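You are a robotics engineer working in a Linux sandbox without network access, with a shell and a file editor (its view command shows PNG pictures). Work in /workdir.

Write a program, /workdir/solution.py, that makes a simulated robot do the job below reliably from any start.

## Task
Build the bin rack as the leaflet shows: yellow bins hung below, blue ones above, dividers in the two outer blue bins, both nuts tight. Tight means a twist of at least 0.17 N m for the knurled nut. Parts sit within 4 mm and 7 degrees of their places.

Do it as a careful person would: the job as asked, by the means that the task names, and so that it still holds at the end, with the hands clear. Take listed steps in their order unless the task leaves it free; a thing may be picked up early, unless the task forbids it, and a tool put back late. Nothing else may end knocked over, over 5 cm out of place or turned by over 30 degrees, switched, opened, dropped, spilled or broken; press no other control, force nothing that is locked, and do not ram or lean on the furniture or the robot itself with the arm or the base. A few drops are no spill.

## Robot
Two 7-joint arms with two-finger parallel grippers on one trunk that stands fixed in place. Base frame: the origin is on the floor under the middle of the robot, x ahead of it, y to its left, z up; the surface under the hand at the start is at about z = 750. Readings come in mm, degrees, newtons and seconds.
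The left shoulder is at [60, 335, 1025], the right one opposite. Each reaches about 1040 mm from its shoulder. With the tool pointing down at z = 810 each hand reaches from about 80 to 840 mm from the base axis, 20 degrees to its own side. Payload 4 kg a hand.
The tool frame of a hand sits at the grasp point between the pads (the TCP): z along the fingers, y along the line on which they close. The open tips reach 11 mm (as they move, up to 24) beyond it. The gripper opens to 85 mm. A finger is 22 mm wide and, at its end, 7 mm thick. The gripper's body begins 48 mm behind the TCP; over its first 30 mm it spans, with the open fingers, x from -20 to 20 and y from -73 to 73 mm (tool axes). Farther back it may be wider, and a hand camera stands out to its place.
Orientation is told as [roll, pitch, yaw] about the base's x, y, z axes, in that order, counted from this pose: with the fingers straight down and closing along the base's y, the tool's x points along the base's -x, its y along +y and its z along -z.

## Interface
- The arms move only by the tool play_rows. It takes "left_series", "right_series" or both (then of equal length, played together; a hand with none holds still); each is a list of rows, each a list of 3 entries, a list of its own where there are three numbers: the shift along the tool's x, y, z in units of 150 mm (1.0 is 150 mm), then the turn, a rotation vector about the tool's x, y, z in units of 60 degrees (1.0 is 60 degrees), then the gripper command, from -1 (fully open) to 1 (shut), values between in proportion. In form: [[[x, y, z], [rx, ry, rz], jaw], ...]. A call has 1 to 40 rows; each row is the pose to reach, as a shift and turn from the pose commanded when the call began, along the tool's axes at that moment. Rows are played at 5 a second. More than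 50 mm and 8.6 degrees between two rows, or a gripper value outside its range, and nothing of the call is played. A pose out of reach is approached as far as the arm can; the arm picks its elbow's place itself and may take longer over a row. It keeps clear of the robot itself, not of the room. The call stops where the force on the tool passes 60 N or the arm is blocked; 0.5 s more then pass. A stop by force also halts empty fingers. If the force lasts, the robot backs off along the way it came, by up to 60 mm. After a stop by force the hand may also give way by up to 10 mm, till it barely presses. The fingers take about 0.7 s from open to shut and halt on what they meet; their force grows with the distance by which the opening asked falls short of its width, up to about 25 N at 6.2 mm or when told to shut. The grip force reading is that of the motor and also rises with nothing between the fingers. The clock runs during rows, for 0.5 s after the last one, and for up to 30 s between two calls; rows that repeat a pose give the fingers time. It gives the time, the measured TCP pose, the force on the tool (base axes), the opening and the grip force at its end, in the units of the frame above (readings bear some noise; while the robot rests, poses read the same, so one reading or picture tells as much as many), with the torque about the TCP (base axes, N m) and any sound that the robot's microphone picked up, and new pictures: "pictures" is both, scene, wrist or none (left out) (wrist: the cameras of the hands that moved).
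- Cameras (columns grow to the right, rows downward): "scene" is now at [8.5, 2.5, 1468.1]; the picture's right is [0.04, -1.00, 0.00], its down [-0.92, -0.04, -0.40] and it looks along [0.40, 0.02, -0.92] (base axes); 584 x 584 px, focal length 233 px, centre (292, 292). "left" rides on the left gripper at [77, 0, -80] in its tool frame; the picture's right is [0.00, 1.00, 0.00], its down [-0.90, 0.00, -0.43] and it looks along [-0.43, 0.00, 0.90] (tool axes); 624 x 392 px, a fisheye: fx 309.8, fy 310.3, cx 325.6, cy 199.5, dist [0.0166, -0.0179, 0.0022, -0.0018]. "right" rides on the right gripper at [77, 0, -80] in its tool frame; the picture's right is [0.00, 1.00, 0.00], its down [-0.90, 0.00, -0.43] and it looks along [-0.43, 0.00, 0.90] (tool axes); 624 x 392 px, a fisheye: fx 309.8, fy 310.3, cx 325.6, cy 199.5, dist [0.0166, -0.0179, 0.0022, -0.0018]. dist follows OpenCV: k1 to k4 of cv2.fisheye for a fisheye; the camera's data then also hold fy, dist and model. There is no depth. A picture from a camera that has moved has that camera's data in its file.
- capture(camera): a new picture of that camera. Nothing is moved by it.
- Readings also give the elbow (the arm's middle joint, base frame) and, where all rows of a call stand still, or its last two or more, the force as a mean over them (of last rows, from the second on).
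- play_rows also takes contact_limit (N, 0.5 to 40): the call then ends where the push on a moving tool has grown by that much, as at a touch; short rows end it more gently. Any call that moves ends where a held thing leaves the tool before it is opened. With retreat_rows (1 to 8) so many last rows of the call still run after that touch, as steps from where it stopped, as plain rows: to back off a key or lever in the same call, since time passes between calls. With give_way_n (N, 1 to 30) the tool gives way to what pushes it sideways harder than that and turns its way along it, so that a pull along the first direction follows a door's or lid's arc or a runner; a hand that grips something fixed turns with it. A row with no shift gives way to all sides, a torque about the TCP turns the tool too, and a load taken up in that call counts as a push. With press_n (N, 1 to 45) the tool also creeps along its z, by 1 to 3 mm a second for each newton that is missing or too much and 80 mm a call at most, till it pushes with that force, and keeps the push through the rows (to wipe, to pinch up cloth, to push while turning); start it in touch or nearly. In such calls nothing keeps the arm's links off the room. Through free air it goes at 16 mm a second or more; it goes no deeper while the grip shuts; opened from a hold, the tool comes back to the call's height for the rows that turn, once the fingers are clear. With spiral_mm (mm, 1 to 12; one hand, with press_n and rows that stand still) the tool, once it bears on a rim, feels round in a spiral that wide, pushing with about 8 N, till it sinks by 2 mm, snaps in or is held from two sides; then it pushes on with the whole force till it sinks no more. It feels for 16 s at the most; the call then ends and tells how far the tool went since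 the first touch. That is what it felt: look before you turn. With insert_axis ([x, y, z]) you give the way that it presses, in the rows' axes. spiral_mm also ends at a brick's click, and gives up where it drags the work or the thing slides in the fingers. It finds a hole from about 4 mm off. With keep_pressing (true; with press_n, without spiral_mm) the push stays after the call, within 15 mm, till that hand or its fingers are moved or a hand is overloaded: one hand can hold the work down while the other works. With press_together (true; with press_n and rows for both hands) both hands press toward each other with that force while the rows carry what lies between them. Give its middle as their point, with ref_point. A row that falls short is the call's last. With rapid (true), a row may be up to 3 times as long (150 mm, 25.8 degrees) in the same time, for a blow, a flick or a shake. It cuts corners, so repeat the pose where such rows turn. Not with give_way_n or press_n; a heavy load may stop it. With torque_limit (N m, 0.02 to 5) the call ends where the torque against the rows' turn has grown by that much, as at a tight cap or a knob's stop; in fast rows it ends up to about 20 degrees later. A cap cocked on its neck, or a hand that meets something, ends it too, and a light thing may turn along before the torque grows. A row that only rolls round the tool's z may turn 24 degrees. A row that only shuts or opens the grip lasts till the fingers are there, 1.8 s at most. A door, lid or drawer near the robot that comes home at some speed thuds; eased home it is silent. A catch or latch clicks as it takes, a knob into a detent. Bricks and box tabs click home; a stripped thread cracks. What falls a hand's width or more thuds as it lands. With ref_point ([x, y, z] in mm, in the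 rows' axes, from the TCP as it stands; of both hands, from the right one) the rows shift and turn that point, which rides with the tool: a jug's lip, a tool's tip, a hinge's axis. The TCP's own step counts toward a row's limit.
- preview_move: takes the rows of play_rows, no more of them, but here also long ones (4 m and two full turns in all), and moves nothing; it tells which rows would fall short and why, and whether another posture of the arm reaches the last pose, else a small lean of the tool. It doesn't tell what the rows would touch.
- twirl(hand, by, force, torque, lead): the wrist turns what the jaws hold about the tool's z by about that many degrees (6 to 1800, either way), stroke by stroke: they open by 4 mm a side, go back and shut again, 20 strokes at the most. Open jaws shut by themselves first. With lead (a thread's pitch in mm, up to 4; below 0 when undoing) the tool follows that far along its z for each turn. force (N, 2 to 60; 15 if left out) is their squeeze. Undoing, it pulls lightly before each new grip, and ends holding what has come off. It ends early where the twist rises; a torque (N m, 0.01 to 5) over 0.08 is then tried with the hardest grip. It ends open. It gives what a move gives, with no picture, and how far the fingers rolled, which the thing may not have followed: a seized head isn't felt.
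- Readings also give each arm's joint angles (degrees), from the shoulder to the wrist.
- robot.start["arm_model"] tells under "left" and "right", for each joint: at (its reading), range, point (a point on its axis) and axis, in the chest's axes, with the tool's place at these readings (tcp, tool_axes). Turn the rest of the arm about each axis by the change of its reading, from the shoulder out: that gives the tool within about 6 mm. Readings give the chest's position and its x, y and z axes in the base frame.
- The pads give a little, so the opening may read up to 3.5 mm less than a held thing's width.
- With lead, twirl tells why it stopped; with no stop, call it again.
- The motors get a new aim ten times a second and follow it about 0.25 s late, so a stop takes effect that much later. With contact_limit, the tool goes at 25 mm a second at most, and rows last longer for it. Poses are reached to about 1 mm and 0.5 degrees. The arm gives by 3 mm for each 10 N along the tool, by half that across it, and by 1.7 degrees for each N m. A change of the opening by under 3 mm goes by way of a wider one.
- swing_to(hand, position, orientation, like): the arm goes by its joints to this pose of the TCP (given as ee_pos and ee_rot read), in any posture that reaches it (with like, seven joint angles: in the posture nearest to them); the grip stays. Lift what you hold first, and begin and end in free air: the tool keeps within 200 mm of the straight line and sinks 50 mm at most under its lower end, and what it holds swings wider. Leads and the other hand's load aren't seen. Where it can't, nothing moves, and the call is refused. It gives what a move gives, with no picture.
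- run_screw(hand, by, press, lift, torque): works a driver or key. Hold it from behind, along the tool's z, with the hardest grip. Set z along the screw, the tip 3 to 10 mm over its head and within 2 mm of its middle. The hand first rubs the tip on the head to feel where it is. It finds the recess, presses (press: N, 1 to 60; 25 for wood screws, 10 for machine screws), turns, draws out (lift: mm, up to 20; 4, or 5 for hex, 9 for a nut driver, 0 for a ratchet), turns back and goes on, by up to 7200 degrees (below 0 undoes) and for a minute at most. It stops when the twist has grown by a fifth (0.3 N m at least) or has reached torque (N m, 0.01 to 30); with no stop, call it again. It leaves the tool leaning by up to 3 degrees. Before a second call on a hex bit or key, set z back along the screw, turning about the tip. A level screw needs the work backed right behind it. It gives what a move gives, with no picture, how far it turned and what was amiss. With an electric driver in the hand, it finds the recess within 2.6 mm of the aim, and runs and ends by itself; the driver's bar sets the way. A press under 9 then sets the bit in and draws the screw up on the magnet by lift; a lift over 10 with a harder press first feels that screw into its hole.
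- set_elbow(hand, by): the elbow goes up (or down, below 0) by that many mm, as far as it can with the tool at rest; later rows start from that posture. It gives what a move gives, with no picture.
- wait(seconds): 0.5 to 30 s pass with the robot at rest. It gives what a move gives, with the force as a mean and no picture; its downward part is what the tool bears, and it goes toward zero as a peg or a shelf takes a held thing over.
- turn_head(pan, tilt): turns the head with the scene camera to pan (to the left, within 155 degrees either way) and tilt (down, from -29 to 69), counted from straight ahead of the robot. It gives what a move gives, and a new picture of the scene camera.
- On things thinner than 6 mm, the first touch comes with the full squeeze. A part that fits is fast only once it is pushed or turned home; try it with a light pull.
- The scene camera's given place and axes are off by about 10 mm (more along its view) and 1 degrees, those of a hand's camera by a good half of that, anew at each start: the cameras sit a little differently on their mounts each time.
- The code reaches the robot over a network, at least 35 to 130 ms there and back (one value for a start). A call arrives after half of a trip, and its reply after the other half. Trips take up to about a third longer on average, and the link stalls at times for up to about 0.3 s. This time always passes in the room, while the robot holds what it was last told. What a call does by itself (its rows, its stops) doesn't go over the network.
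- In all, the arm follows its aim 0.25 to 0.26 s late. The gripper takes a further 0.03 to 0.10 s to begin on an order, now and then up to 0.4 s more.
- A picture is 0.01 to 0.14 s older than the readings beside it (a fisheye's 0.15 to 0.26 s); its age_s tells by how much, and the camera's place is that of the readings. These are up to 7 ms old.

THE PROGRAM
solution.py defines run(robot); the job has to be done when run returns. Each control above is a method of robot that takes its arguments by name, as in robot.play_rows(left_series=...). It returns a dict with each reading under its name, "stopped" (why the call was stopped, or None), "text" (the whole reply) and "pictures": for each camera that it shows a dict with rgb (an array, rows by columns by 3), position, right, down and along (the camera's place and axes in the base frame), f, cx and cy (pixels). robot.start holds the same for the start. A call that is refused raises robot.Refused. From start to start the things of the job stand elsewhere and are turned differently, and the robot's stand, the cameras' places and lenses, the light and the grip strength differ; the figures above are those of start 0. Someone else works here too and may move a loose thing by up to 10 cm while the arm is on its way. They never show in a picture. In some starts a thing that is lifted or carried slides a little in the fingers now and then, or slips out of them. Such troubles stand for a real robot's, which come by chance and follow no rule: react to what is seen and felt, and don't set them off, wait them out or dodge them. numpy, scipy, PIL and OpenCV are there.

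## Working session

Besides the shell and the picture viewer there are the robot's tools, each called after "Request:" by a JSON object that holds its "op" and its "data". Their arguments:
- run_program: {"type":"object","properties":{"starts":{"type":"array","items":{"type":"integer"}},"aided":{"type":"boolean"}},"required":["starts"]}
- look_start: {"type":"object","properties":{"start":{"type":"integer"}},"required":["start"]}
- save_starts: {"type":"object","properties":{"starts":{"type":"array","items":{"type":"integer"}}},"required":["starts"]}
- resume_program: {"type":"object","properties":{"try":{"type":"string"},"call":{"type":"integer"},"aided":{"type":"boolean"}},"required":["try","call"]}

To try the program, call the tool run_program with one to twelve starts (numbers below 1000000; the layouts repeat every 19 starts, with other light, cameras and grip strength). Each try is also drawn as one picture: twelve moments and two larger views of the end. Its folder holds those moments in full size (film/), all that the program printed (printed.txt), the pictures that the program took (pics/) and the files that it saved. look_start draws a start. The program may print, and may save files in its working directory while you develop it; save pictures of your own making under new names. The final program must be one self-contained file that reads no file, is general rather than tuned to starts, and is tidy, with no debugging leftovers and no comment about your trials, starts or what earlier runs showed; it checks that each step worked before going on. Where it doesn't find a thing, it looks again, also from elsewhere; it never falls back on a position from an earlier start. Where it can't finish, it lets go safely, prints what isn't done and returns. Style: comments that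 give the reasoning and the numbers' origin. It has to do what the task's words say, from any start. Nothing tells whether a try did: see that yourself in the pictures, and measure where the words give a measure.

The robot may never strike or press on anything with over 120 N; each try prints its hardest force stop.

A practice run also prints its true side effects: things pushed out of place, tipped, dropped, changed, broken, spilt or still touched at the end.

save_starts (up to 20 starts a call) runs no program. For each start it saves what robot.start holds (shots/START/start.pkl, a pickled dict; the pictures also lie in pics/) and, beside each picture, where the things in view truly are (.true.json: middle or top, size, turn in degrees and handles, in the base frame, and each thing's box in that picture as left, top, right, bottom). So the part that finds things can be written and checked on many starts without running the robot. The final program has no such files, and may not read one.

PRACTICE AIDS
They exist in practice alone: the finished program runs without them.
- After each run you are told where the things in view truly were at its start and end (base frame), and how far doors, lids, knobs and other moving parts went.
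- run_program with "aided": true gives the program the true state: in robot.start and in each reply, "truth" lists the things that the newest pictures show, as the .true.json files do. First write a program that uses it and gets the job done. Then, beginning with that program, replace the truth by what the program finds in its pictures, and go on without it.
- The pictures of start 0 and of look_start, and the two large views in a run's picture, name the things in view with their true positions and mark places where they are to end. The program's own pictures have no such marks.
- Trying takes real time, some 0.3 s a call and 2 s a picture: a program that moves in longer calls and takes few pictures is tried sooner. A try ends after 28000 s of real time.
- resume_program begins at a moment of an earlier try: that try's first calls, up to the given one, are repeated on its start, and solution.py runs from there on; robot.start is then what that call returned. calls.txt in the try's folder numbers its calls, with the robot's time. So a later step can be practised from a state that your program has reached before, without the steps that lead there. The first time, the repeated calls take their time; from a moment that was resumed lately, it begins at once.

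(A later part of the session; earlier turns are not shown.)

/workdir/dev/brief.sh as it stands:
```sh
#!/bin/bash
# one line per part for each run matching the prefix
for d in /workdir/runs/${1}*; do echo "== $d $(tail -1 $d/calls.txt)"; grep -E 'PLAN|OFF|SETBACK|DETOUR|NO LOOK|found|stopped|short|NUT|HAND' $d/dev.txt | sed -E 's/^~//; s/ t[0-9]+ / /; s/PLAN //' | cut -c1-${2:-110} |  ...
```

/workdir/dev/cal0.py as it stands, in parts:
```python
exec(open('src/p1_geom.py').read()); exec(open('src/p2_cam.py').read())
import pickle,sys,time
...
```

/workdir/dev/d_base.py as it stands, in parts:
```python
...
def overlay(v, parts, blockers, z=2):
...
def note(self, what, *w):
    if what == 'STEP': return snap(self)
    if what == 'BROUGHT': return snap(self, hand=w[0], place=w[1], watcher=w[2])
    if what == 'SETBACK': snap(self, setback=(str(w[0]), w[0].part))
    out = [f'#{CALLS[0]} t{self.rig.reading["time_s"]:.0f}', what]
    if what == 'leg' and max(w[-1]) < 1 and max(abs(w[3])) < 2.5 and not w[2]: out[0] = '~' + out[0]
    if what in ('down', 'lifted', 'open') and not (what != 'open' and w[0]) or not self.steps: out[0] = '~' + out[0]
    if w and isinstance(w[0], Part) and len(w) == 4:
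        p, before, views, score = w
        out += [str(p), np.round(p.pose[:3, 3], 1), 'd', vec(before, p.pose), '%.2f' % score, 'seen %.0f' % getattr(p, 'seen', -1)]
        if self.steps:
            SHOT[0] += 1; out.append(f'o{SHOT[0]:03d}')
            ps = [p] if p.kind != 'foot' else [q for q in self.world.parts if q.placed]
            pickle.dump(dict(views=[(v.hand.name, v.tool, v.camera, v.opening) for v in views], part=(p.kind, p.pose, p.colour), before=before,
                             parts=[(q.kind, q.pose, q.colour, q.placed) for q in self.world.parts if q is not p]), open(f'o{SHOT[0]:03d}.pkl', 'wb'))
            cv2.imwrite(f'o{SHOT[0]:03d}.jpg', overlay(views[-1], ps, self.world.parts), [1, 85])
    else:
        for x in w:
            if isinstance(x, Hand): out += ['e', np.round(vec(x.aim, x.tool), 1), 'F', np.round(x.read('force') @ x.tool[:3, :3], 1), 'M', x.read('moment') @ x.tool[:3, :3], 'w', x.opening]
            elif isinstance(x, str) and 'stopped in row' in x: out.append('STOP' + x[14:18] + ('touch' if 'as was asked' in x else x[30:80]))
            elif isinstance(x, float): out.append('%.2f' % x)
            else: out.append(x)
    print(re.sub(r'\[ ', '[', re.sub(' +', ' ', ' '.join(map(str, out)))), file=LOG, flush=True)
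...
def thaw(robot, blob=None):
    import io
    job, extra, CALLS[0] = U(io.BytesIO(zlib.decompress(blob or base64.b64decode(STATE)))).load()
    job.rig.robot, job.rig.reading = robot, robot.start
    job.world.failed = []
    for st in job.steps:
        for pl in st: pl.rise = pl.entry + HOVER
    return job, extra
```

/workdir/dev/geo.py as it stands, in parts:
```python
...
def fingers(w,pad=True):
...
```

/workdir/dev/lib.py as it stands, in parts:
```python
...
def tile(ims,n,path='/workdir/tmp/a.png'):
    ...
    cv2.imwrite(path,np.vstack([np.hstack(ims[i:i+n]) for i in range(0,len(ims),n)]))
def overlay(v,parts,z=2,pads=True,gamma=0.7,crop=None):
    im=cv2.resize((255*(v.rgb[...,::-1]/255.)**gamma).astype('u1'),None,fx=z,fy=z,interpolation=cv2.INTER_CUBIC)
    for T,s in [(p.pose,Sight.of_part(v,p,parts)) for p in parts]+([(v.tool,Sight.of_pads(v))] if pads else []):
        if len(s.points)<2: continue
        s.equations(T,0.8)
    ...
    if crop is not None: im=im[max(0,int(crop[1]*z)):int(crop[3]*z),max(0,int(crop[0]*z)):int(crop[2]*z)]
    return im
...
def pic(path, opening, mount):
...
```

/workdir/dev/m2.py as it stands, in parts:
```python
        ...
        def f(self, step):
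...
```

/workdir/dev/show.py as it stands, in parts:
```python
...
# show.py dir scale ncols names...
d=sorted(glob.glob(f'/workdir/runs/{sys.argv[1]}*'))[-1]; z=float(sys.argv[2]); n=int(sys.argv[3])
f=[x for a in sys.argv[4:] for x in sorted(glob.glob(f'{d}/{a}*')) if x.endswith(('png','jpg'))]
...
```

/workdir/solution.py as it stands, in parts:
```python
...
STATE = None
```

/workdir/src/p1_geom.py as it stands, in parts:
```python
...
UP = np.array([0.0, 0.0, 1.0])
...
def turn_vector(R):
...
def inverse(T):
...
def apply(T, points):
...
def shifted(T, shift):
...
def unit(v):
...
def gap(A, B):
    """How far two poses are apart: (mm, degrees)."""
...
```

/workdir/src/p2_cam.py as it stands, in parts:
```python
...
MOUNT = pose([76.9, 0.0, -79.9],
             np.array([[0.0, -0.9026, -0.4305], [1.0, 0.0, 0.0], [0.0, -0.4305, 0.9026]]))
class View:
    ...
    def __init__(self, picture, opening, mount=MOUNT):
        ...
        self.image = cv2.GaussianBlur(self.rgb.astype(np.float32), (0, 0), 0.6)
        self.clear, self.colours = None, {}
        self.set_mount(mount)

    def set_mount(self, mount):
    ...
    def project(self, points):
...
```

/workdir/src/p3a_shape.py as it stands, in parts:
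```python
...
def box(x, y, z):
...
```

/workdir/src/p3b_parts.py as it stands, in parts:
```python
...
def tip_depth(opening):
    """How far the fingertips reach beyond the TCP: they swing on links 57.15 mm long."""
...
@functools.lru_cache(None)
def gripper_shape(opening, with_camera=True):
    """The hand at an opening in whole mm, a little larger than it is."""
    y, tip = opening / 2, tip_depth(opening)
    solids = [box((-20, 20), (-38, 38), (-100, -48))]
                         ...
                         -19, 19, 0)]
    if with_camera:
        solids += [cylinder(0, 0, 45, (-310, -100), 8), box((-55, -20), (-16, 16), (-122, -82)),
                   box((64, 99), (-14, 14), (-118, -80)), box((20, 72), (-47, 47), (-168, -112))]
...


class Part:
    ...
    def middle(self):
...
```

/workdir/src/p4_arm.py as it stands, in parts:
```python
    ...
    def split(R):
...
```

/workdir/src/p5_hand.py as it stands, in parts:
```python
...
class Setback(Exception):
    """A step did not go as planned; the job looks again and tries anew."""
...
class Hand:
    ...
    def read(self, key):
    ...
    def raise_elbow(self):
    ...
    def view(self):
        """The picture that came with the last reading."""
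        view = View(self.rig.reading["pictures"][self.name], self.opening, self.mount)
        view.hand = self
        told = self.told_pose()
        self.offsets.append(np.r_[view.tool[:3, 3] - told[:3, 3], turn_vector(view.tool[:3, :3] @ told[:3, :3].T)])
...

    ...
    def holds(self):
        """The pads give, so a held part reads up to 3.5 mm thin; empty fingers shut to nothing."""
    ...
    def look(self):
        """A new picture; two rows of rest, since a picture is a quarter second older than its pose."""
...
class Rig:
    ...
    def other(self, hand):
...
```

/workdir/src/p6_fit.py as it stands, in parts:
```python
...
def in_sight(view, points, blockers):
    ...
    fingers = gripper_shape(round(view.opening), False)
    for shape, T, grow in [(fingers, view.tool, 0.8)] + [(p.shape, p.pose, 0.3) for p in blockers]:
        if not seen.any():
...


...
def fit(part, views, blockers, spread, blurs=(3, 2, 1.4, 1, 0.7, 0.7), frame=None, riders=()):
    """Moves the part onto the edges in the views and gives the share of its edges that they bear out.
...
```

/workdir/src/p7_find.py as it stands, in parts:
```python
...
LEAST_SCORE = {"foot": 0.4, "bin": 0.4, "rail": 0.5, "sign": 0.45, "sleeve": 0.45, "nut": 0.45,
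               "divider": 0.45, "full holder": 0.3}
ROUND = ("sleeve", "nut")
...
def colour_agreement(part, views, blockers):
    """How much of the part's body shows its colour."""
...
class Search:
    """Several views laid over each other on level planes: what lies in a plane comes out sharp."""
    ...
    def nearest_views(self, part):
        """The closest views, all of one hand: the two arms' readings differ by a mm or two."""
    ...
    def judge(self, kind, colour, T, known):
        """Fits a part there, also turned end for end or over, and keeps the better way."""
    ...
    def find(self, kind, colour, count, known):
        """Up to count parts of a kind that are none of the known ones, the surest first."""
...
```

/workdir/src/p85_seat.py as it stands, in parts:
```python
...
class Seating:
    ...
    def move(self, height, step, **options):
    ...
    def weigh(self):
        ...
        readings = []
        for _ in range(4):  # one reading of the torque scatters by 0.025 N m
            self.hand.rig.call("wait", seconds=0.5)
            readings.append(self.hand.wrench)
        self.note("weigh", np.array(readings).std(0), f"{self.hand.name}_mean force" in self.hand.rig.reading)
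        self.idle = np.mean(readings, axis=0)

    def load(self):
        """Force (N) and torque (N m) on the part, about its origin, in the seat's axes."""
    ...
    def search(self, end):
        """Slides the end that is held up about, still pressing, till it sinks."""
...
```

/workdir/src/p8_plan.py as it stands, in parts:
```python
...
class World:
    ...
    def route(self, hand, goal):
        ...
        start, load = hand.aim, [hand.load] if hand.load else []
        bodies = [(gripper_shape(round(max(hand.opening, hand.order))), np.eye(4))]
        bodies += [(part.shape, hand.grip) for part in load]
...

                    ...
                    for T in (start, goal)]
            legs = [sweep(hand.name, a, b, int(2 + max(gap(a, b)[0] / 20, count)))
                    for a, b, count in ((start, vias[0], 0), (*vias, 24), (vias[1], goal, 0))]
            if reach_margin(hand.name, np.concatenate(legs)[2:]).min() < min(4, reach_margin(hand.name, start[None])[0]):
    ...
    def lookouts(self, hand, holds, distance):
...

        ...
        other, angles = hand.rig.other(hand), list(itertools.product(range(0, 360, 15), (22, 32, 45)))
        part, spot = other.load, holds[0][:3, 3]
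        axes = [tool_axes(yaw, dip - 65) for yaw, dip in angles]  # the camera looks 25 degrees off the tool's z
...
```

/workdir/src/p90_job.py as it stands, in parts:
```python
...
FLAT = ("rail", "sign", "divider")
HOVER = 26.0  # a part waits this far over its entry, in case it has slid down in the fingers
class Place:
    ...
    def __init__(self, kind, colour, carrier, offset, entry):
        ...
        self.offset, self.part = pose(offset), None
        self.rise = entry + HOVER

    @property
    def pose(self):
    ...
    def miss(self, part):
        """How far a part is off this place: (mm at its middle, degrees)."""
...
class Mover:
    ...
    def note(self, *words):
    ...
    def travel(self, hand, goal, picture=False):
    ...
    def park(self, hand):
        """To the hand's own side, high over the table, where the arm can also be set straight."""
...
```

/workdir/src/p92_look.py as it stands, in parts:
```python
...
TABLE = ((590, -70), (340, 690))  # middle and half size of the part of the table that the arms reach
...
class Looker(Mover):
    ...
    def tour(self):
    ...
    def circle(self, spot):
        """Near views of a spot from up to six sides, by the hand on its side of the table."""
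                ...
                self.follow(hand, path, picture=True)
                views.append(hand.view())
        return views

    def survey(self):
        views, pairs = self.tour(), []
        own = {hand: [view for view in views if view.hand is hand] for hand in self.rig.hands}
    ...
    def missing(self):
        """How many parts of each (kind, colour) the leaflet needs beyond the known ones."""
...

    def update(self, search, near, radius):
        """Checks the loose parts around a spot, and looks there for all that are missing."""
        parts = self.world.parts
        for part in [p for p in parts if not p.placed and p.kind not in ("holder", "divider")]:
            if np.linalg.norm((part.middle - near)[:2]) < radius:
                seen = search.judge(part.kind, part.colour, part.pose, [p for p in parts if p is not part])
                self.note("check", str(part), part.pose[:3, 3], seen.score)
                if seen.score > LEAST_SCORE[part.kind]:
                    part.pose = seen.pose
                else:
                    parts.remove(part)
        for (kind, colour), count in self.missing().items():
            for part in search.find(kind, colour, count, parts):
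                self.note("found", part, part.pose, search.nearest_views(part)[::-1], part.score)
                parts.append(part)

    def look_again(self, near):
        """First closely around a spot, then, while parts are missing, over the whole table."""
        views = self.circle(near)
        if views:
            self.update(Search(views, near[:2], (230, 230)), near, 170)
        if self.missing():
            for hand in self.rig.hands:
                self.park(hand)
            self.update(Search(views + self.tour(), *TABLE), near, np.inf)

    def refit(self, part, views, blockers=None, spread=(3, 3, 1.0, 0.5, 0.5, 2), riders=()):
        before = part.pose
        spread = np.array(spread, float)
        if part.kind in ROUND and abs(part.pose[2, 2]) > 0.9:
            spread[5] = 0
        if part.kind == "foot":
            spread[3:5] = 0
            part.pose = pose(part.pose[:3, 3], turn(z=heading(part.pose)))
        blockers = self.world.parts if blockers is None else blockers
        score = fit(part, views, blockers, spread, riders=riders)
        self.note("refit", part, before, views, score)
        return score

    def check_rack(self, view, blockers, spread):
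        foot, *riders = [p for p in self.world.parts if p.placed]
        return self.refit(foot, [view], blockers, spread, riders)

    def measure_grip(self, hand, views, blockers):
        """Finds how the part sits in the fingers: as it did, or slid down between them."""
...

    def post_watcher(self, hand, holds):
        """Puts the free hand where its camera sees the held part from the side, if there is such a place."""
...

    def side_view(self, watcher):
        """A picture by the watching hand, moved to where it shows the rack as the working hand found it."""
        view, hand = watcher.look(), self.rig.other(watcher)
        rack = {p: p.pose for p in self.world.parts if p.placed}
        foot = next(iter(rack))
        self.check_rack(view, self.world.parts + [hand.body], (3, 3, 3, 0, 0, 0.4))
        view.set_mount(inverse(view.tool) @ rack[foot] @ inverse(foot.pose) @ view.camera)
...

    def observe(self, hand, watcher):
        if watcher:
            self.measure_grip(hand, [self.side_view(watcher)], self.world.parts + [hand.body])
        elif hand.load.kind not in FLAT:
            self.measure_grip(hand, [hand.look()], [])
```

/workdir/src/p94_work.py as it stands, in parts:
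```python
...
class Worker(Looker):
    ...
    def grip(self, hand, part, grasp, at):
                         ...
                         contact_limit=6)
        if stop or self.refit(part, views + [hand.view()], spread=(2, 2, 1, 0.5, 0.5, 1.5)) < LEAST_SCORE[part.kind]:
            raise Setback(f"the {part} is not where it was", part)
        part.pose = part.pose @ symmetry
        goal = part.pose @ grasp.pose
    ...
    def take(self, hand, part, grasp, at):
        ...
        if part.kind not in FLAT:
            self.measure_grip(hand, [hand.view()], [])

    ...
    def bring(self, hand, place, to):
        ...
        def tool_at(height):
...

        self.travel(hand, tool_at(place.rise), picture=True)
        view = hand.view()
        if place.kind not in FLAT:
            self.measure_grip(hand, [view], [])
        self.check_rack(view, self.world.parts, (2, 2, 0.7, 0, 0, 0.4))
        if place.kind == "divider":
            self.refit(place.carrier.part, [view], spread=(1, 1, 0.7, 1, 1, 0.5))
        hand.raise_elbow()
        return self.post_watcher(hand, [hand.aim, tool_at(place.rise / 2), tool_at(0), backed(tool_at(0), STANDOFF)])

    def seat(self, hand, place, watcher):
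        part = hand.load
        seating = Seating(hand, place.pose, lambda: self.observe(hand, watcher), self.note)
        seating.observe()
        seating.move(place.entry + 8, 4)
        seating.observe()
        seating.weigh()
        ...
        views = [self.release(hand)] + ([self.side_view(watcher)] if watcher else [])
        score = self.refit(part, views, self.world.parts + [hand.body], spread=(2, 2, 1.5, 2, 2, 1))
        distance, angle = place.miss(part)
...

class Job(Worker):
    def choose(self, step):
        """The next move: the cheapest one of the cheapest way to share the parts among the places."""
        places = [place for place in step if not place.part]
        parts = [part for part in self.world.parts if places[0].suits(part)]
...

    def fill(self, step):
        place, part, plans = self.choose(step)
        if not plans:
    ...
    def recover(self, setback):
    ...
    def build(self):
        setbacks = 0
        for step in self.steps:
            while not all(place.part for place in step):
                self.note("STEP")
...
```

```bash
cd /workdir; cat > dev/crop.py <<'EOF'
import sys; sys.path.insert(0,'/workdir/dev')
from lib import *
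# crop.py run half ncols names : overlays cropped round the part
d=sorted(glob.glob(f'/workdir/runs/{sys.argv[1]}*'))[-1]; half=int(sys.argv[2]); ims=[]
for n in sys.argv[4:]:
    o=load_obs(d,n); v=o['views'][-1]; u=v.project(o['part'].middle[None])[0]
    z=180/half; im=overlay(v,[o['part']],z=z,pads=False,blockers=o['parts'])
    im=np.pad(im,((180,180),(180,180),(0,0))); x,y=np.clip((u*z).astype(int),0,[im.shape[1]-360,im.shape[0]-360])
    im=im[y:y+360,x:x+360].copy(); cv2.putText(im,n,(5,15),0,.5,(255,255,0),1); ims.append(im)
tile(ims,int(sys.argv[3]))
EOF
cat >> dev/lib.py <<'EOF'
_PICS={}
def load_obs(d,n):
    if '/' not in d: d=sorted(glob.glob(f'/workdir/runs/{d}*'))[-1]
    o=pickle.load(open(f'{d}/{n}.pkl','rb'))
    if d not in _PICS:
        fs=sorted(glob.glob(f'{d}/pics/*t.json'),key=lambda f:int(f.split('/')[-1].split('_')[0])); _PICS[d]=[(f[:-5],json.load(open(f))) for f in fs]
    views=[]
    for name,tool,camera,opening,*key in o['views']:
        eye=apply(tool,MOUNT[:3,3])
        c=[f for f,j in _PICS[d] if f.endswith(name) and np.linalg.norm(eye-j['position'])<0.06]
        vs=[pic(f,opening,inverse(tool)@camera) for f in c]
        if key: vs=[v for v in vs if int(v.rgb.sum())==key[0]]
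        v=vs[0]; v.hand=name; views.append(v)
    o['views']=views; k,T,c=o['part']; o['part']=Part(k,T,c)
    ps=[]
    for k,T,c,pl in o['parts']: p=Part(k,T,c); p.placed=pl; ps.append(p)
    o['parts']=ps
    if 'bodies' in o: o['bodies']=[Part('hand',T,shape=gripper_shape(w)) for T,w in o['bodies']]
    return o
EOF
sed -i 's/def overlay(v,parts,z=2,pads=True,gamma=0.7,crop=None):/def overlay(v,parts,z=2,pads=True,gamma=0.7,crop=None,blockers=None):/; s/Sight.of_part(v,p,parts)) for p in parts/Sight.of_part(v,p,blockers or parts)) for p in parts/' dev/lib.py
sed -i 's/(v.hand.name, v.tool, v.camera, v.opening) for v in views\]/(v.hand.name, v.tool, v.camera, v.opening, int(v.rgb.sum())) for v in views], bodies=[(h.tool, round(h.opening)) for h in self.rig.hands], grasp=[h.grasp and h.grasp.pose for h in self.rig.hands]/' dev/d_base.py
python dev/crop.py 026_start8 60 4 o056 o057 o060 o062 o064 o074 o076 o078
```

```text
(no output)
```

View /workdir/tmp/a.png

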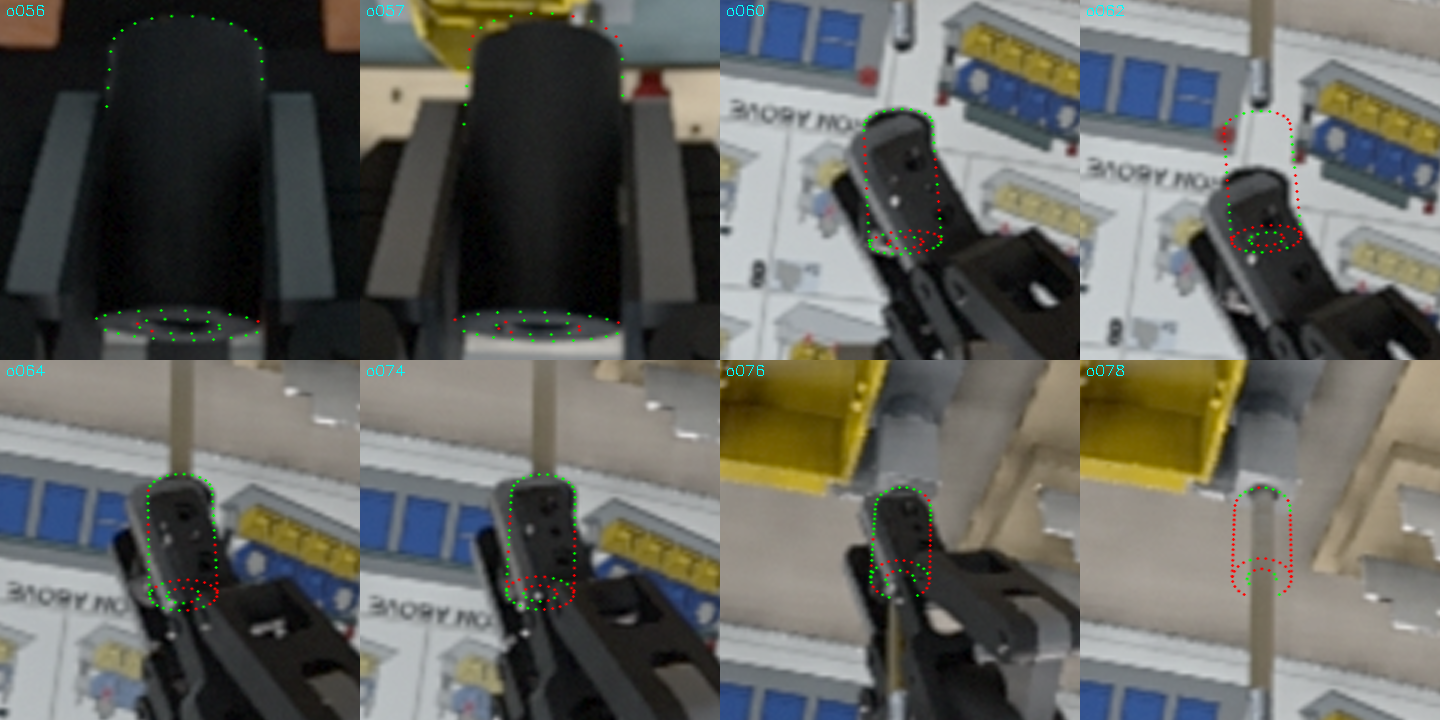

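```bash
cd /workdir; sed -n '/^#140 .*PLAN/,/^#163 .*PLAN/p' runs/026_start9/dev.txt | cut -c1-150;  sed -n '/^#101 .*PLAN/,/^#119 .*PLAN/p' runs/026_start14/dev.txt | cut -c1-150; grep -h weigh runs/026*/dev.txt | head -5 | cut -c1-100; python dev/show.py 026_start9 0.9 2 o032.jpg o033.jpg
```

```text
#140 t320 PLAN yellow bin left 1.10 [0. 35.9 47.63] [0. 0. -1.] 9.60
#145 t337 refit yellow bin [460.5 277.2 756.3] d [-0.13 0.36 -0.18 -0. -0.16 -0.21] 0.79 seen 216 o032
#146 t339 refit yellow bin [460.5 277.2 756.3] d [-0.04 0.03 0.08 0.05 0.01 0.04] 0.45 seen 409 o033
~#147 t342 down None e [-0.4 0.7 0.2 0.2 0.2 -0.1] F [-0.6 -0.1 -0.1] M [0.04 -0.03 -0.02] w 28.2
#148 t344 shut 0.30 9.60 e [-0.2 0.5 -0. 0.1 -0.2 -0.1] F [-0.2 -0.6 0.7] M [-0.01 -0.03 -0.01] w 0.3
SNAP 148
#148 t344 SETBACK the grip on the yellow bin reads 0.3 mm
#163 t377 check blue bin [347.94 279.28 755.34] 0.72
#163 t377 check blue bin [349.64 355.16 755.71] 0.70
#163 t377 check blue bin [462.78 429.23 755.94] 0.76
#163 t377 found yellow bin [498.1 342.6 755.8] d [0. 0. 0. 0. 0. 0.] 0.73 seen 1289 o034
SNAP 163
#163 t377 PLAN yellow bin left 1.01 [1.72 35.9 38.41] [-0.26 0. -0.97] 9.60
#101 t236 PLAN yellow bin left 0.01 [0. 35.9 38.63] [0. 0. -1.] 9.60
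#106 t253 refit yellow bin [518. 338.6 757.1] d [-0.54 0.35 0.05 -0.31 0.01 1.2 ] 0.08 seen 213 o021
SNAP 106
#106 t253 SETBACK the yellow bin is not where it was
#119 t282 check yellow bin [516.49 262.06 757.1 ] 0.79
#119 t282 check blue bin [404.43 263.67 756.41] 0.75
#119 t282 check blue bin [358.38 343.17 756.72] 0.79
#119 t282 check blue bin [518.67 414.33 756.69] 0.70
#119 t282 check blue bin [631.09 412.48 756.53] 0.62
#119 t282 found yellow bin [605.5 346.4 757.1] d [0. 0. 0. 0. 0. 0.] 0.83 seen 1184 o022
SNAP 119
#119 t282 PLAN yellow bin left 0.31 [0. 35.9 38.63] [0. 0. -1.] 9.60
#32 t110 weigh [0.08 0.17 0.19 0. 0.01 0.01] True
#86 t212 weigh [0.19 0.1 0.06 0.01 0.02 0.01] True
#137 t325 weigh [0.09 0.12 0.12 0.02 0.02 0. ] True
#31 t106 weigh [0.15 0.16 0.13 0.02 0.02 0.01] True
#85 t210 weigh [0.06 0.23 0.2 0.02 0.02 0.01] True
```

View /workdir/tmp/a.png

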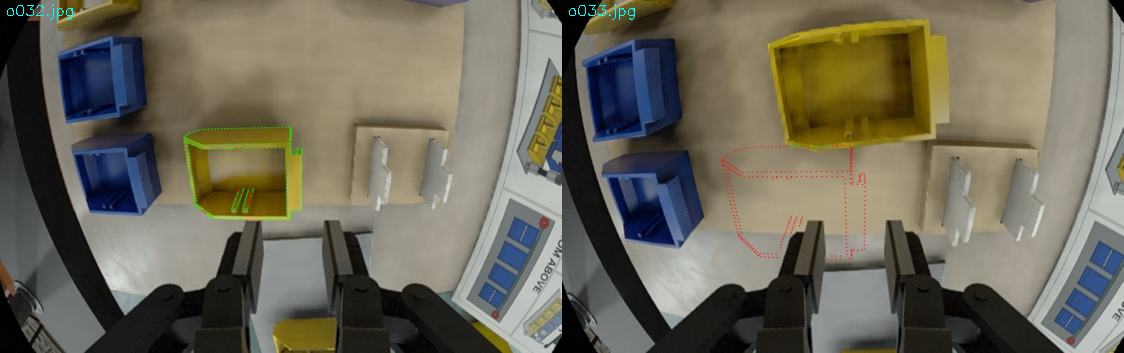

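```bash
cd /workdir; python - <<'EOF'
def sub(p, *pairs):
    s=open(p).read()
    for a,b in pairs:
        assert a in s, (p,a)
        s=s.replace(a,b)
    open(p,'w').write(s)
def between(p,a,b):
    s=open(p).read(); i=s.index(a); return s[i:s.index(b,i)] if b else s[i:]
sub('src/p2_cam.py',("        self.clear, self.colours = None, {}\n","        self.clear, self.colours = None, {}\n        self.hand, self.bodies = None, []  # whose camera it is, and the other hand as it stood\n"))
sub('src/p5_hand.py',("        view.hand = self\n","        view.hand, view.bodies = self, [self.rig.other(self).body]\n"))
sub('src/p6_fit.py',("[(p.shape, p.pose, 0.3) for p in blockers]","[(p.shape, p.pose, 0.3) for p in blockers + view.bodies]"))
sub('src/p3b_parts.py',('''def gripper_shape(opening, with_camera=True):
    """The hand at an opening in whole mm, a little larger than it is."""
''','''def gripper_shape(opening, with_camera=True, filled=False):
    """The hand at an opening in whole mm, a little larger than it is; filled, nothing may pass between its fingers."""
'''),("    if with_camera:\n","    if filled:\n        solids.append(box((-11, 11), (-y - 7, y + 7), (-48, tip_depth(0))))\n    if with_camera:\n"))
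sub('src/p8_plan.py',("bodies = [(gripper_shape(round(max(hand.opening, hand.order))), np.eye(4))]","bodies = [(gripper_shape(round(max(hand.opening, hand.order)), filled=True), np.eye(4))]"),
 ("int(2 + max(gap(a, b)[0] / 20, count)))\n                    for a, b, count in ((start, vias[0], 0), (*vias, 24), (vias[1], goal, 0))]",
  "int(2 + max(gap(a, b)[0] / 12, count)))\n                    for a, b, count in ((start, vias[0], 0), (*vias, 48), (vias[1], goal, 0))]"),
 ("part, spot = other.load, holds[0][:3, 3]","part, spot = other.load, holds[0][:3, 3]"))
sub('src/p90_job.py',("        self.rise = entry + HOVER\n","        self.rise = entry + HOVER\n        self.lead = np.array([0, -8.0 if kind == \"bin\" else 0.0, self.rise])  # a bin's wall has to pass the rail's top\n"))
p='src/p92_look.py'
sub(p,(between(p,"    def update(self","    def refit(self"),'''    def update(self, search, near, radius):
        """Checks the rack and the loose parts around a spot, and looks there for all that are missing."""
        parts = self.world.parts
        for part in [p for p in parts if not p.placed and p.kind not in ("holder", "divider")]:
            if np.linalg.norm((part.middle - near)[:2]) < radius:
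                seen = search.judge(part.kind, part.colour, part.pose, [p for p in parts if p is not part])
                self.note("check", str(part), part.pose[:3, 3], seen.score)
                if seen.score > LEAST_SCORE[part.kind]:
                    part.pose = seen.pose
                else:
                    parts.remove(part)
        for place in self.open_places():
            if self.missing()[place.kind, place.colour] and place.kind != "nut":
                part = Part(place.kind, place.pose, place.colour)
                if self.accept(place, part, search.nearest_views(part)):
                    parts.append(part)
        for (kind, colour), count in self.missing().items():
            for part in search.find(kind, colour, count, parts):
                self.note("found", part, part.pose, search.nearest_views(part)[::-1], part.score)
                parts.append(part)

    def look_again(self, near):
        """First closely around a spot, then, while parts are missing, over the whole table."""
        views = self.circle(near)
        if views:
            self.update(Search(views, near[:2], (230, 230)), near, 170)
        if self.missing():
            for hand in self.rig.hands:
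                self.park(hand)
            self.update(Search(views + self.tour(), *TABLE), near, np.inf)

    def open_places(self):
        """The empty places of the first step that has any."""
        return next(filter(None, ([place for place in step if not place.part] for step in self.steps)), [])

    def accept(self, place, part, views):
        """Books a part as placed if the views show it there, well within the task's 4 mm and 7 degrees."""
        part.pose = place.pose
        score = self.refit(part, views, spread=(2, 2, 2, 2, 2, 1))
        score *= colour_agreement(part, views, self.world.parts)
        distance, angle = place.miss(part)
        self.note("OFF", score, np.r_[(inverse(place.pose) @ part.pose)[:3, 3], turn_vector(inverse(place.pose) @ part.pose)])
        if score < LEAST_SCORE[part.kind] or distance > 3 or angle > 5.5:
            return False
        part.placed, place.part = True, part
        if part.kind != "bin":
            part.pose = place.pose
        return True

'''),
(between(p,"    def measure_grip","    def post_watcher"),'''    def measure_grip(self, hand, view):
        """Finds how the part sits in the fingers: as it did, or slid down between them."""
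        part, tool = hand.load, hand.tool
        before, tries = tool @ hand.grip, []
        down = unit(np.cross(tool[:3, 1], np.cross(tool[:3, 1], UP)) + 1e-3 * tool[:3, 2])
        frame = pose(tool[:3, 3], np.c_[np.cross(tool[:3, 1], down), tool[:3, 1], down])
        # Of a round part the fingers leave too little to see to tell its turn, and nothing turns it.
        spread = (0.4, 0, 3, 0, 0, 0) if part.kind in ROUND else (3, 0, 3, 0, 4, 0)
        for slide in (0, -4, 4, 8, 12, 16, 20, 24):
            part.pose = shifted(before, slide * down)
            score = fit(part, [view], self.world.parts, spread, (5, 3.5, 2.5, 2, 1.4, 1, 0.7, 0.7, 0.7), frame=frame)
            # Chance bears out a third of any outline; a move has to be clearly better than none.
            tries.append((part.seen * (score - 0.33) * (0.8 if gap(part.pose, before)[0] > 3 else 1), score, part.seen, part.pose))
        evidence, score, part.seen, part.pose = max(tries, key=lambda entry: entry[0])
        self.note("grip", part, before, [view], score)
        if evidence < 3:
            part.pose = before
        hand.grip = inverse(tool) @ part.pose

'''),
("self.check_rack(view, self.world.parts + [hand.body], (3, 3, 3, 0, 0, 0.4))","self.check_rack(view, (3, 3, 3, 0, 0, 0.4))"),
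("        view, hand = watcher.look(), self.rig.other(watcher)\n","        view = watcher.look()\n"),
("def check_rack(self, view, blockers, spread):","def check_rack(self, view, spread):"),
("return self.refit(foot, [view], blockers, spread, riders)","return self.refit(foot, [view], spread=spread, riders=riders)"),
("self.measure_grip(hand, [self.side_view(watcher)], self.world.parts + [hand.body])","self.measure_grip(hand, self.side_view(watcher))"),
("self.measure_grip(hand, [hand.look()], [])","self.measure_grip(hand, hand.look())"))
p='src/p94_work.py'
sub(p,("self.measure_grip(hand, [hand.view()], [])","self.measure_grip(hand, hand.view())"),
("self.measure_grip(hand, [view], [])","self.measure_grip(hand, view)"),
("self.check_rack(view, self.world.parts, (2, 2, 0.7, 0, 0, 0.4))","self.check_rack(view, (2, 2, 0.7, 0, 0, 0.4))"),
('''        if stop or self.refit(part, views + [hand.view()], spread=(2, 2, 1, 0.5, 0.5, 1.5)) < LEAST_SCORE[part.kind]:
            raise Setback(f"the {part} is not where it was", part)
''','''        views.append(hand.view())
        self.refit(part, views, spread=(2, 2, 1, 0.5, 0.5, 1.5))
        if stop or fit(part, views[1:], self.world.parts, np.zeros(6), (1.0,)) < LEAST_SCORE[part.kind]:
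            raise Setback(f"the {part} is not where it was", part)
'''),
("self.travel(hand, tool_at(place.rise), picture=True)","self.travel(hand, place.pose @ pose(place.lead) @ inverse(hand.grip), picture=True)"),
("        hand.raise_elbow()\n","        hand.raise_elbow()\n        if place.kind not in FLAT:\n            return None\n"),
("        seating.observe()\n        seating.move(place.entry + 8, 4)\n","        if watcher:\n            seating.observe()\n        seating.move(place.entry + 8, 4)\n"),
(between(p,"        score = self.refit(part, views, self.world.parts + [hand.body]","\n\nclass Job"),'''        if not self.accept(place, part, views):
            raise Setback(f"the {part} does not sit in its place", part)
'''),
("    def choose(self, step):","    def choose(self):"),
("places = [place for place in step if not place.part]","places = self.open_places()"),
("    def fill(self, step):\n        place, part, plans = self.choose(step)","    def fill(self):\n        place, part, plans = self.choose()"),
(between(p,"        for step in self.steps:\n            while",None),'''        while self.open_places():
            self.note("STEP")
            try:
                self.fill()
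            except Setback as setback:
                print(f"Setback: {setback}.")
                self.note("SETBACK", setback)
                setbacks += 1
                if setbacks > 4:
                    raise
                self.recover(setback)
'''))
sub('src/p85_seat.py',('''        self.note("weigh", np.array(readings).std(0), f"{self.hand.name}_mean force" in self.hand.rig.reading)\n''',''),("range(4):  # one","range(3):  # one"))
sub('dev/d_base.py',("pl.rise = pl.entry + HOVER","pl.rise = pl.entry + HOVER; pl.lead = np.array([0, -8.0 if pl.kind == 'bin' else 0.0, pl.rise])"))
EOF
cat > dev/m2.py <<'EOF'
def run(robot):
    if STATE: job, x = thaw(robot)
    else: job, x = Job(robot), {}; job.survey()
    fill = Job.fill
    def f(self):
        if self.open_places()[0].kind == 'nut': raise KeyboardInterrupt
        fill(self)
    Job.fill = f
    try:
        if 'hand' in x: job.seat(x['hand'], x['place'], x['watcher'])
        if 'setback' in x: job.recover(Setback(*x['setback']))
        job.build()
    except (KeyboardInterrupt, Setback): pass
EOF
dev/mk.sh dev/m2.py runs/026_start8/state0205.bin
```

```text
2049 solution.py
```

Request:
{"op": "resume_program", "data": {"try": "026_start8", "call": 205}}

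```text
start 8: the program ran to its end; ended at 1115 s after 313 calls; force stops 0; side effects: none; picture: runs/027_start8/film.png
truly, at the start (base frame, mm): rack foot middle [600.0, 30.0, 830.0], turned -90.0 degrees; bin rail middle [527.0, -265.0, 779.0], turned -1.0 degrees; small bin middle [510.0, 506.0, 770.0], turned -69.0 degrees; small bin middle [558.0, 340.0, 778.0], turned -90.0 degrees; small bin middle [558.0, 264.0, 778.0], turned -90.0 degrees; small bin middle [670.0, 340.0, 778.0], turned -90.0 degrees; spacer sleeve middle [698.0, 30.0, 768.0], turned 72.0 degrees; bin divider middle [653.0, 264.0, 782.0], turned -90.0 degrees; bin rail middle [562.0, -321.0, 779.0], turned 1.0 degrees; small bin middle [446.0, 340.0, 778.0], turned -90.0 degrees; small bin middle [446.0, 264.0, 778.0], turned -90.0 degrees; small bin middle [558.0, 416.0, 778.0], turned -90.0 degrees; small bin middle [670.0, 416.0, 778.0], turned -90.0 degrees; spacer sleeve middle [406.0, -23.0, 768.0], turned 127.0 degrees; bin divider middle [698.0, 264.0, 782.0], turned -90.0 degrees; header sign middle [545.0, -455.0, 780.0], turned -139.0 degrees
truly, at the end (base frame, mm): rack foot middle [600.0, 30.0, 830.0], turned -90.0 degrees; bin rail middle [640.0, 30.0, 791.0], turned -90.0 degrees; small bin middle [604.0, -72.0, 788.0], turned -90.0 degrees; small bin middle [604.0, -5.0, 788.0], turned -90.0 degrees; small bin middle [604.0, 132.0, 788.0], turned -90.0 degrees; small bin middle [604.0, 64.0, 788.0], turned -90.0 degrees; spacer sleeve middle [640.0, -120.0, 824.0], turned 163.0 degrees; bin divider middle [601.0, -73.0, 867.0], turned 90.0 degrees; bin rail middle [640.0, 29.0, 863.0], turned -90.0 degrees; small bin middle [604.0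, 131.0, 859.0], turned -90.0 degrees; small bin middle [604.0, 64.0, 859.0], turned -90.0 degrees; small bin middle [604.0, -6.0, 859.0], turned -90.0 degrees; small bin middle [604.0, -73.0, 859.0], turned -90.0 degrees; spacer sleeve middle [640.0, 180.0, 824.0], turned -143.0 degrees; bin divider middle [697.0, 264.0, 782.0], turned -90.0 degrees; header sign middle [545.0, -455.0, 780.0], turned -139.0 degrees
Setback: the divider is not where it was.
Setback: no divider is in sight.
Setback: no divider is in sight.
Setback: no divider is in sight.
Setback: no divider is in sight.
```

```bash
cd /workdir; dev/brief.sh 027
```

```text
== /workdir/runs/027_start8 518 1114.7 s play_rows
#205 sleeve left 2.26 [4.74 0. 32.21] [-0.5 0. -0.87] 19.60 => OFF 0.76 [0.97 0.24 -0.2 1.24 -0.2 -0. ]
#248 sleeve right 2.79 [4.74 0. 32.21] [-0.5 0. -0.87] 19.60 => OFF 0.80 [-0.26 -0.08 0.86 0.62 -0.25 0. ]
#294 rail right 0.45 [-1.42 0. 31.32] [0.26 0. -0.97] 3.20 => OFF 0.71 [-0.02 0.02 -0.15 0.92 0.08 -0.06]
#338 blue bin left 0.00 [0. 35.9 38.63] [0. 0. -1.] 9.60 => OFF 0.69 [0.8 0.79 -0.53 1.79 -0.24 0.01]
#369 blue bin left 0.00 [0. 35.9 38.63] [0. 0. -1.] 9.60 => OFF 0.63 [0.23 0.77 0.91 2.4 -0.06 0.1 ]
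#396 blue bin left 0.47 [-1.72 35.9 38.41] [0.26 0. -0.97] 9.60 => OFF 0.67 [0.41 1.08 -0.67 2.9 0.03 0.38]
#423 blue bin left 0.00 [0. 35.9 38.63] [0. 0. -1.] 9.60 => OFF 0.70 [0.68 0.88 -0.95 2.91 0.54 0.42]
#450 divider left 0.81 [0. 0. 43.49] [0. 0. -1.] 2.80 => OFF 0.85 [0.49 0.29 1.36 1.6 0.01 0.12]
#487 divider left 0.81 [0. 0. 43.49] [0. 0. -1.] 2.80
#492 SETBACK the divider is not where it was => OFF 0.02 [1.12 -0.63 -0.89 -0.16 -0.04 0.18]
 => OFF 0.00 [2.33 -0.3 -0.32 -0.55 -1.62 -0.13]
#518 SETBACK no divider is in sight
#518 SETBACK no divider is in sight
#518 SETBACK no divider is in sight
#518 SETBACK no divider is in sight
Setback: no divider is in sight.
Setback: no divider is in sight.
```

```bash
cd /workdir; grep -v '^~' runs/027_start8/dev.txt | sed -n '/^#450 .*PLAN/,$p' | cut -c1-140 | head -32
```

```text
#450 t952 PLAN divider left 0.81 [0. 0. 43.49] [0. 0. -1.] 2.80
#453 t963 refit divider [652.9 264.1 756.4] d [0. 0.73 0.08 -0.04 0.02 -0.32] 0.62 seen 60 o052
#454 t965 refit divider [652.8 264.1 756.6] d [-0. 0.1 0.16 0.16 0.03 -0.11] 0.57 seen 121 o053
#456 t970 shut 3.00 2.80 e [-0.8 -0.5 0.3 -0. 0.1 0. ] F [-1.1 0. 0.9] M [-0.03 0.01 0.01] w 3.0
#460 t986 refit foot [640.1 29.8 747.3] d [-0.26 -0.13 -0.33 0. 0. 0.29] 0.68 seen 743 o054
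#460 t986 refit blue bin [605. -72.6 837.2] d [0.01 -0.12 0.19 -0.14 0.11 -0.11] 0.72 seen 185 o055
#462 t991 lookout 2.14 [475.15 -70.88 1031.01] [0.68 0. -0.73]
SNAP 463
#464 t992 refit foot [642.3 28.6 749.2] d [1.22 2.24 1.81 0. 0. 0.21] 0.67 seen 2062 o056
#464 t992 grip divider [599. -71.4 900.4] d [0.05 0. -1.67 -0. 0.02 0. ] 0.68 seen 65 o057
#466 t995 refit foot [642.2 28.6 749.2] d [1.2 2.15 1.82 0. 0. 0.2 ] 0.67 seen 2051 o058
#466 t995 grip divider [601.5 -72.7 885.2] d [-0.05 0. 0.75 -0. 0.31 0. ] 0.80 seen 63 o059
#484 t1023 leg -0.86 [0. 0. 0.] None [-2.5 -1.4 3.4] [0.01 -0.1 0.02] [1.5 1.5]
#487 t1028 refit foot [642.4 28.6 749.1] d [1.22 2.27 1.75 0. 0. 0.19] 0.67 seen 2081 o060
#487 t1028 refit divider [603.3 -73.1 841.1] d [0.49 0.29 1.36 1.6 0.01 0.12] 0.87 seen 114 o061
#487 t1028 OFF 0.85 [0.49 0.29 1.36 1.6 0.01 0.12]
SNAP 487
#487 t1028 PLAN divider left 0.81 [0. 0. 43.49] [0. 0. -1.] 2.80
#492 t1043 refit divider [697.8 263.6 756.5] d [-0.54 0.81 0.01 -0.25 0.05 -4.9 ] 0.37 seen 66 o062
SNAP 492
#492 t1043 SETBACK the divider is not where it was
#505 t1072 refit divider [602.3 129.9 838.9] d [1.12 -0.63 -0.89 -0.16 -0.04 0.18] 0.28 seen 85 o063
#505 t1072 OFF 0.02 [1.12 -0.63 -0.89 -0.16 -0.04 0.18]
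#518 t1115 check nut [680.05 -198.87 756.82] 0.92
#518 t1115 check nut [597.15 -222.02 756.31] 0.89
#518 t1115 check sign [547.26 -455.83 753.55] 0.81
#518 t1115 refit divider [602.6 128.7 839.4] d [2.33 -0.3 -0.32 -0.55 -1.62 -0.13] 0.17 seen 246 o064
#518 t1115 OFF 0.00 [2.33 -0.3 -0.32 -0.55 -1.62 -0.13]
SNAP 518
SNAP 518
#518 t1115 SETBACK no divider is in sight
SNAP 518
```

```bash
cd /workdir; python dev/crop.py 027_start8 70 4 o052 o053 o062 o061
```

```text
(no output)
```

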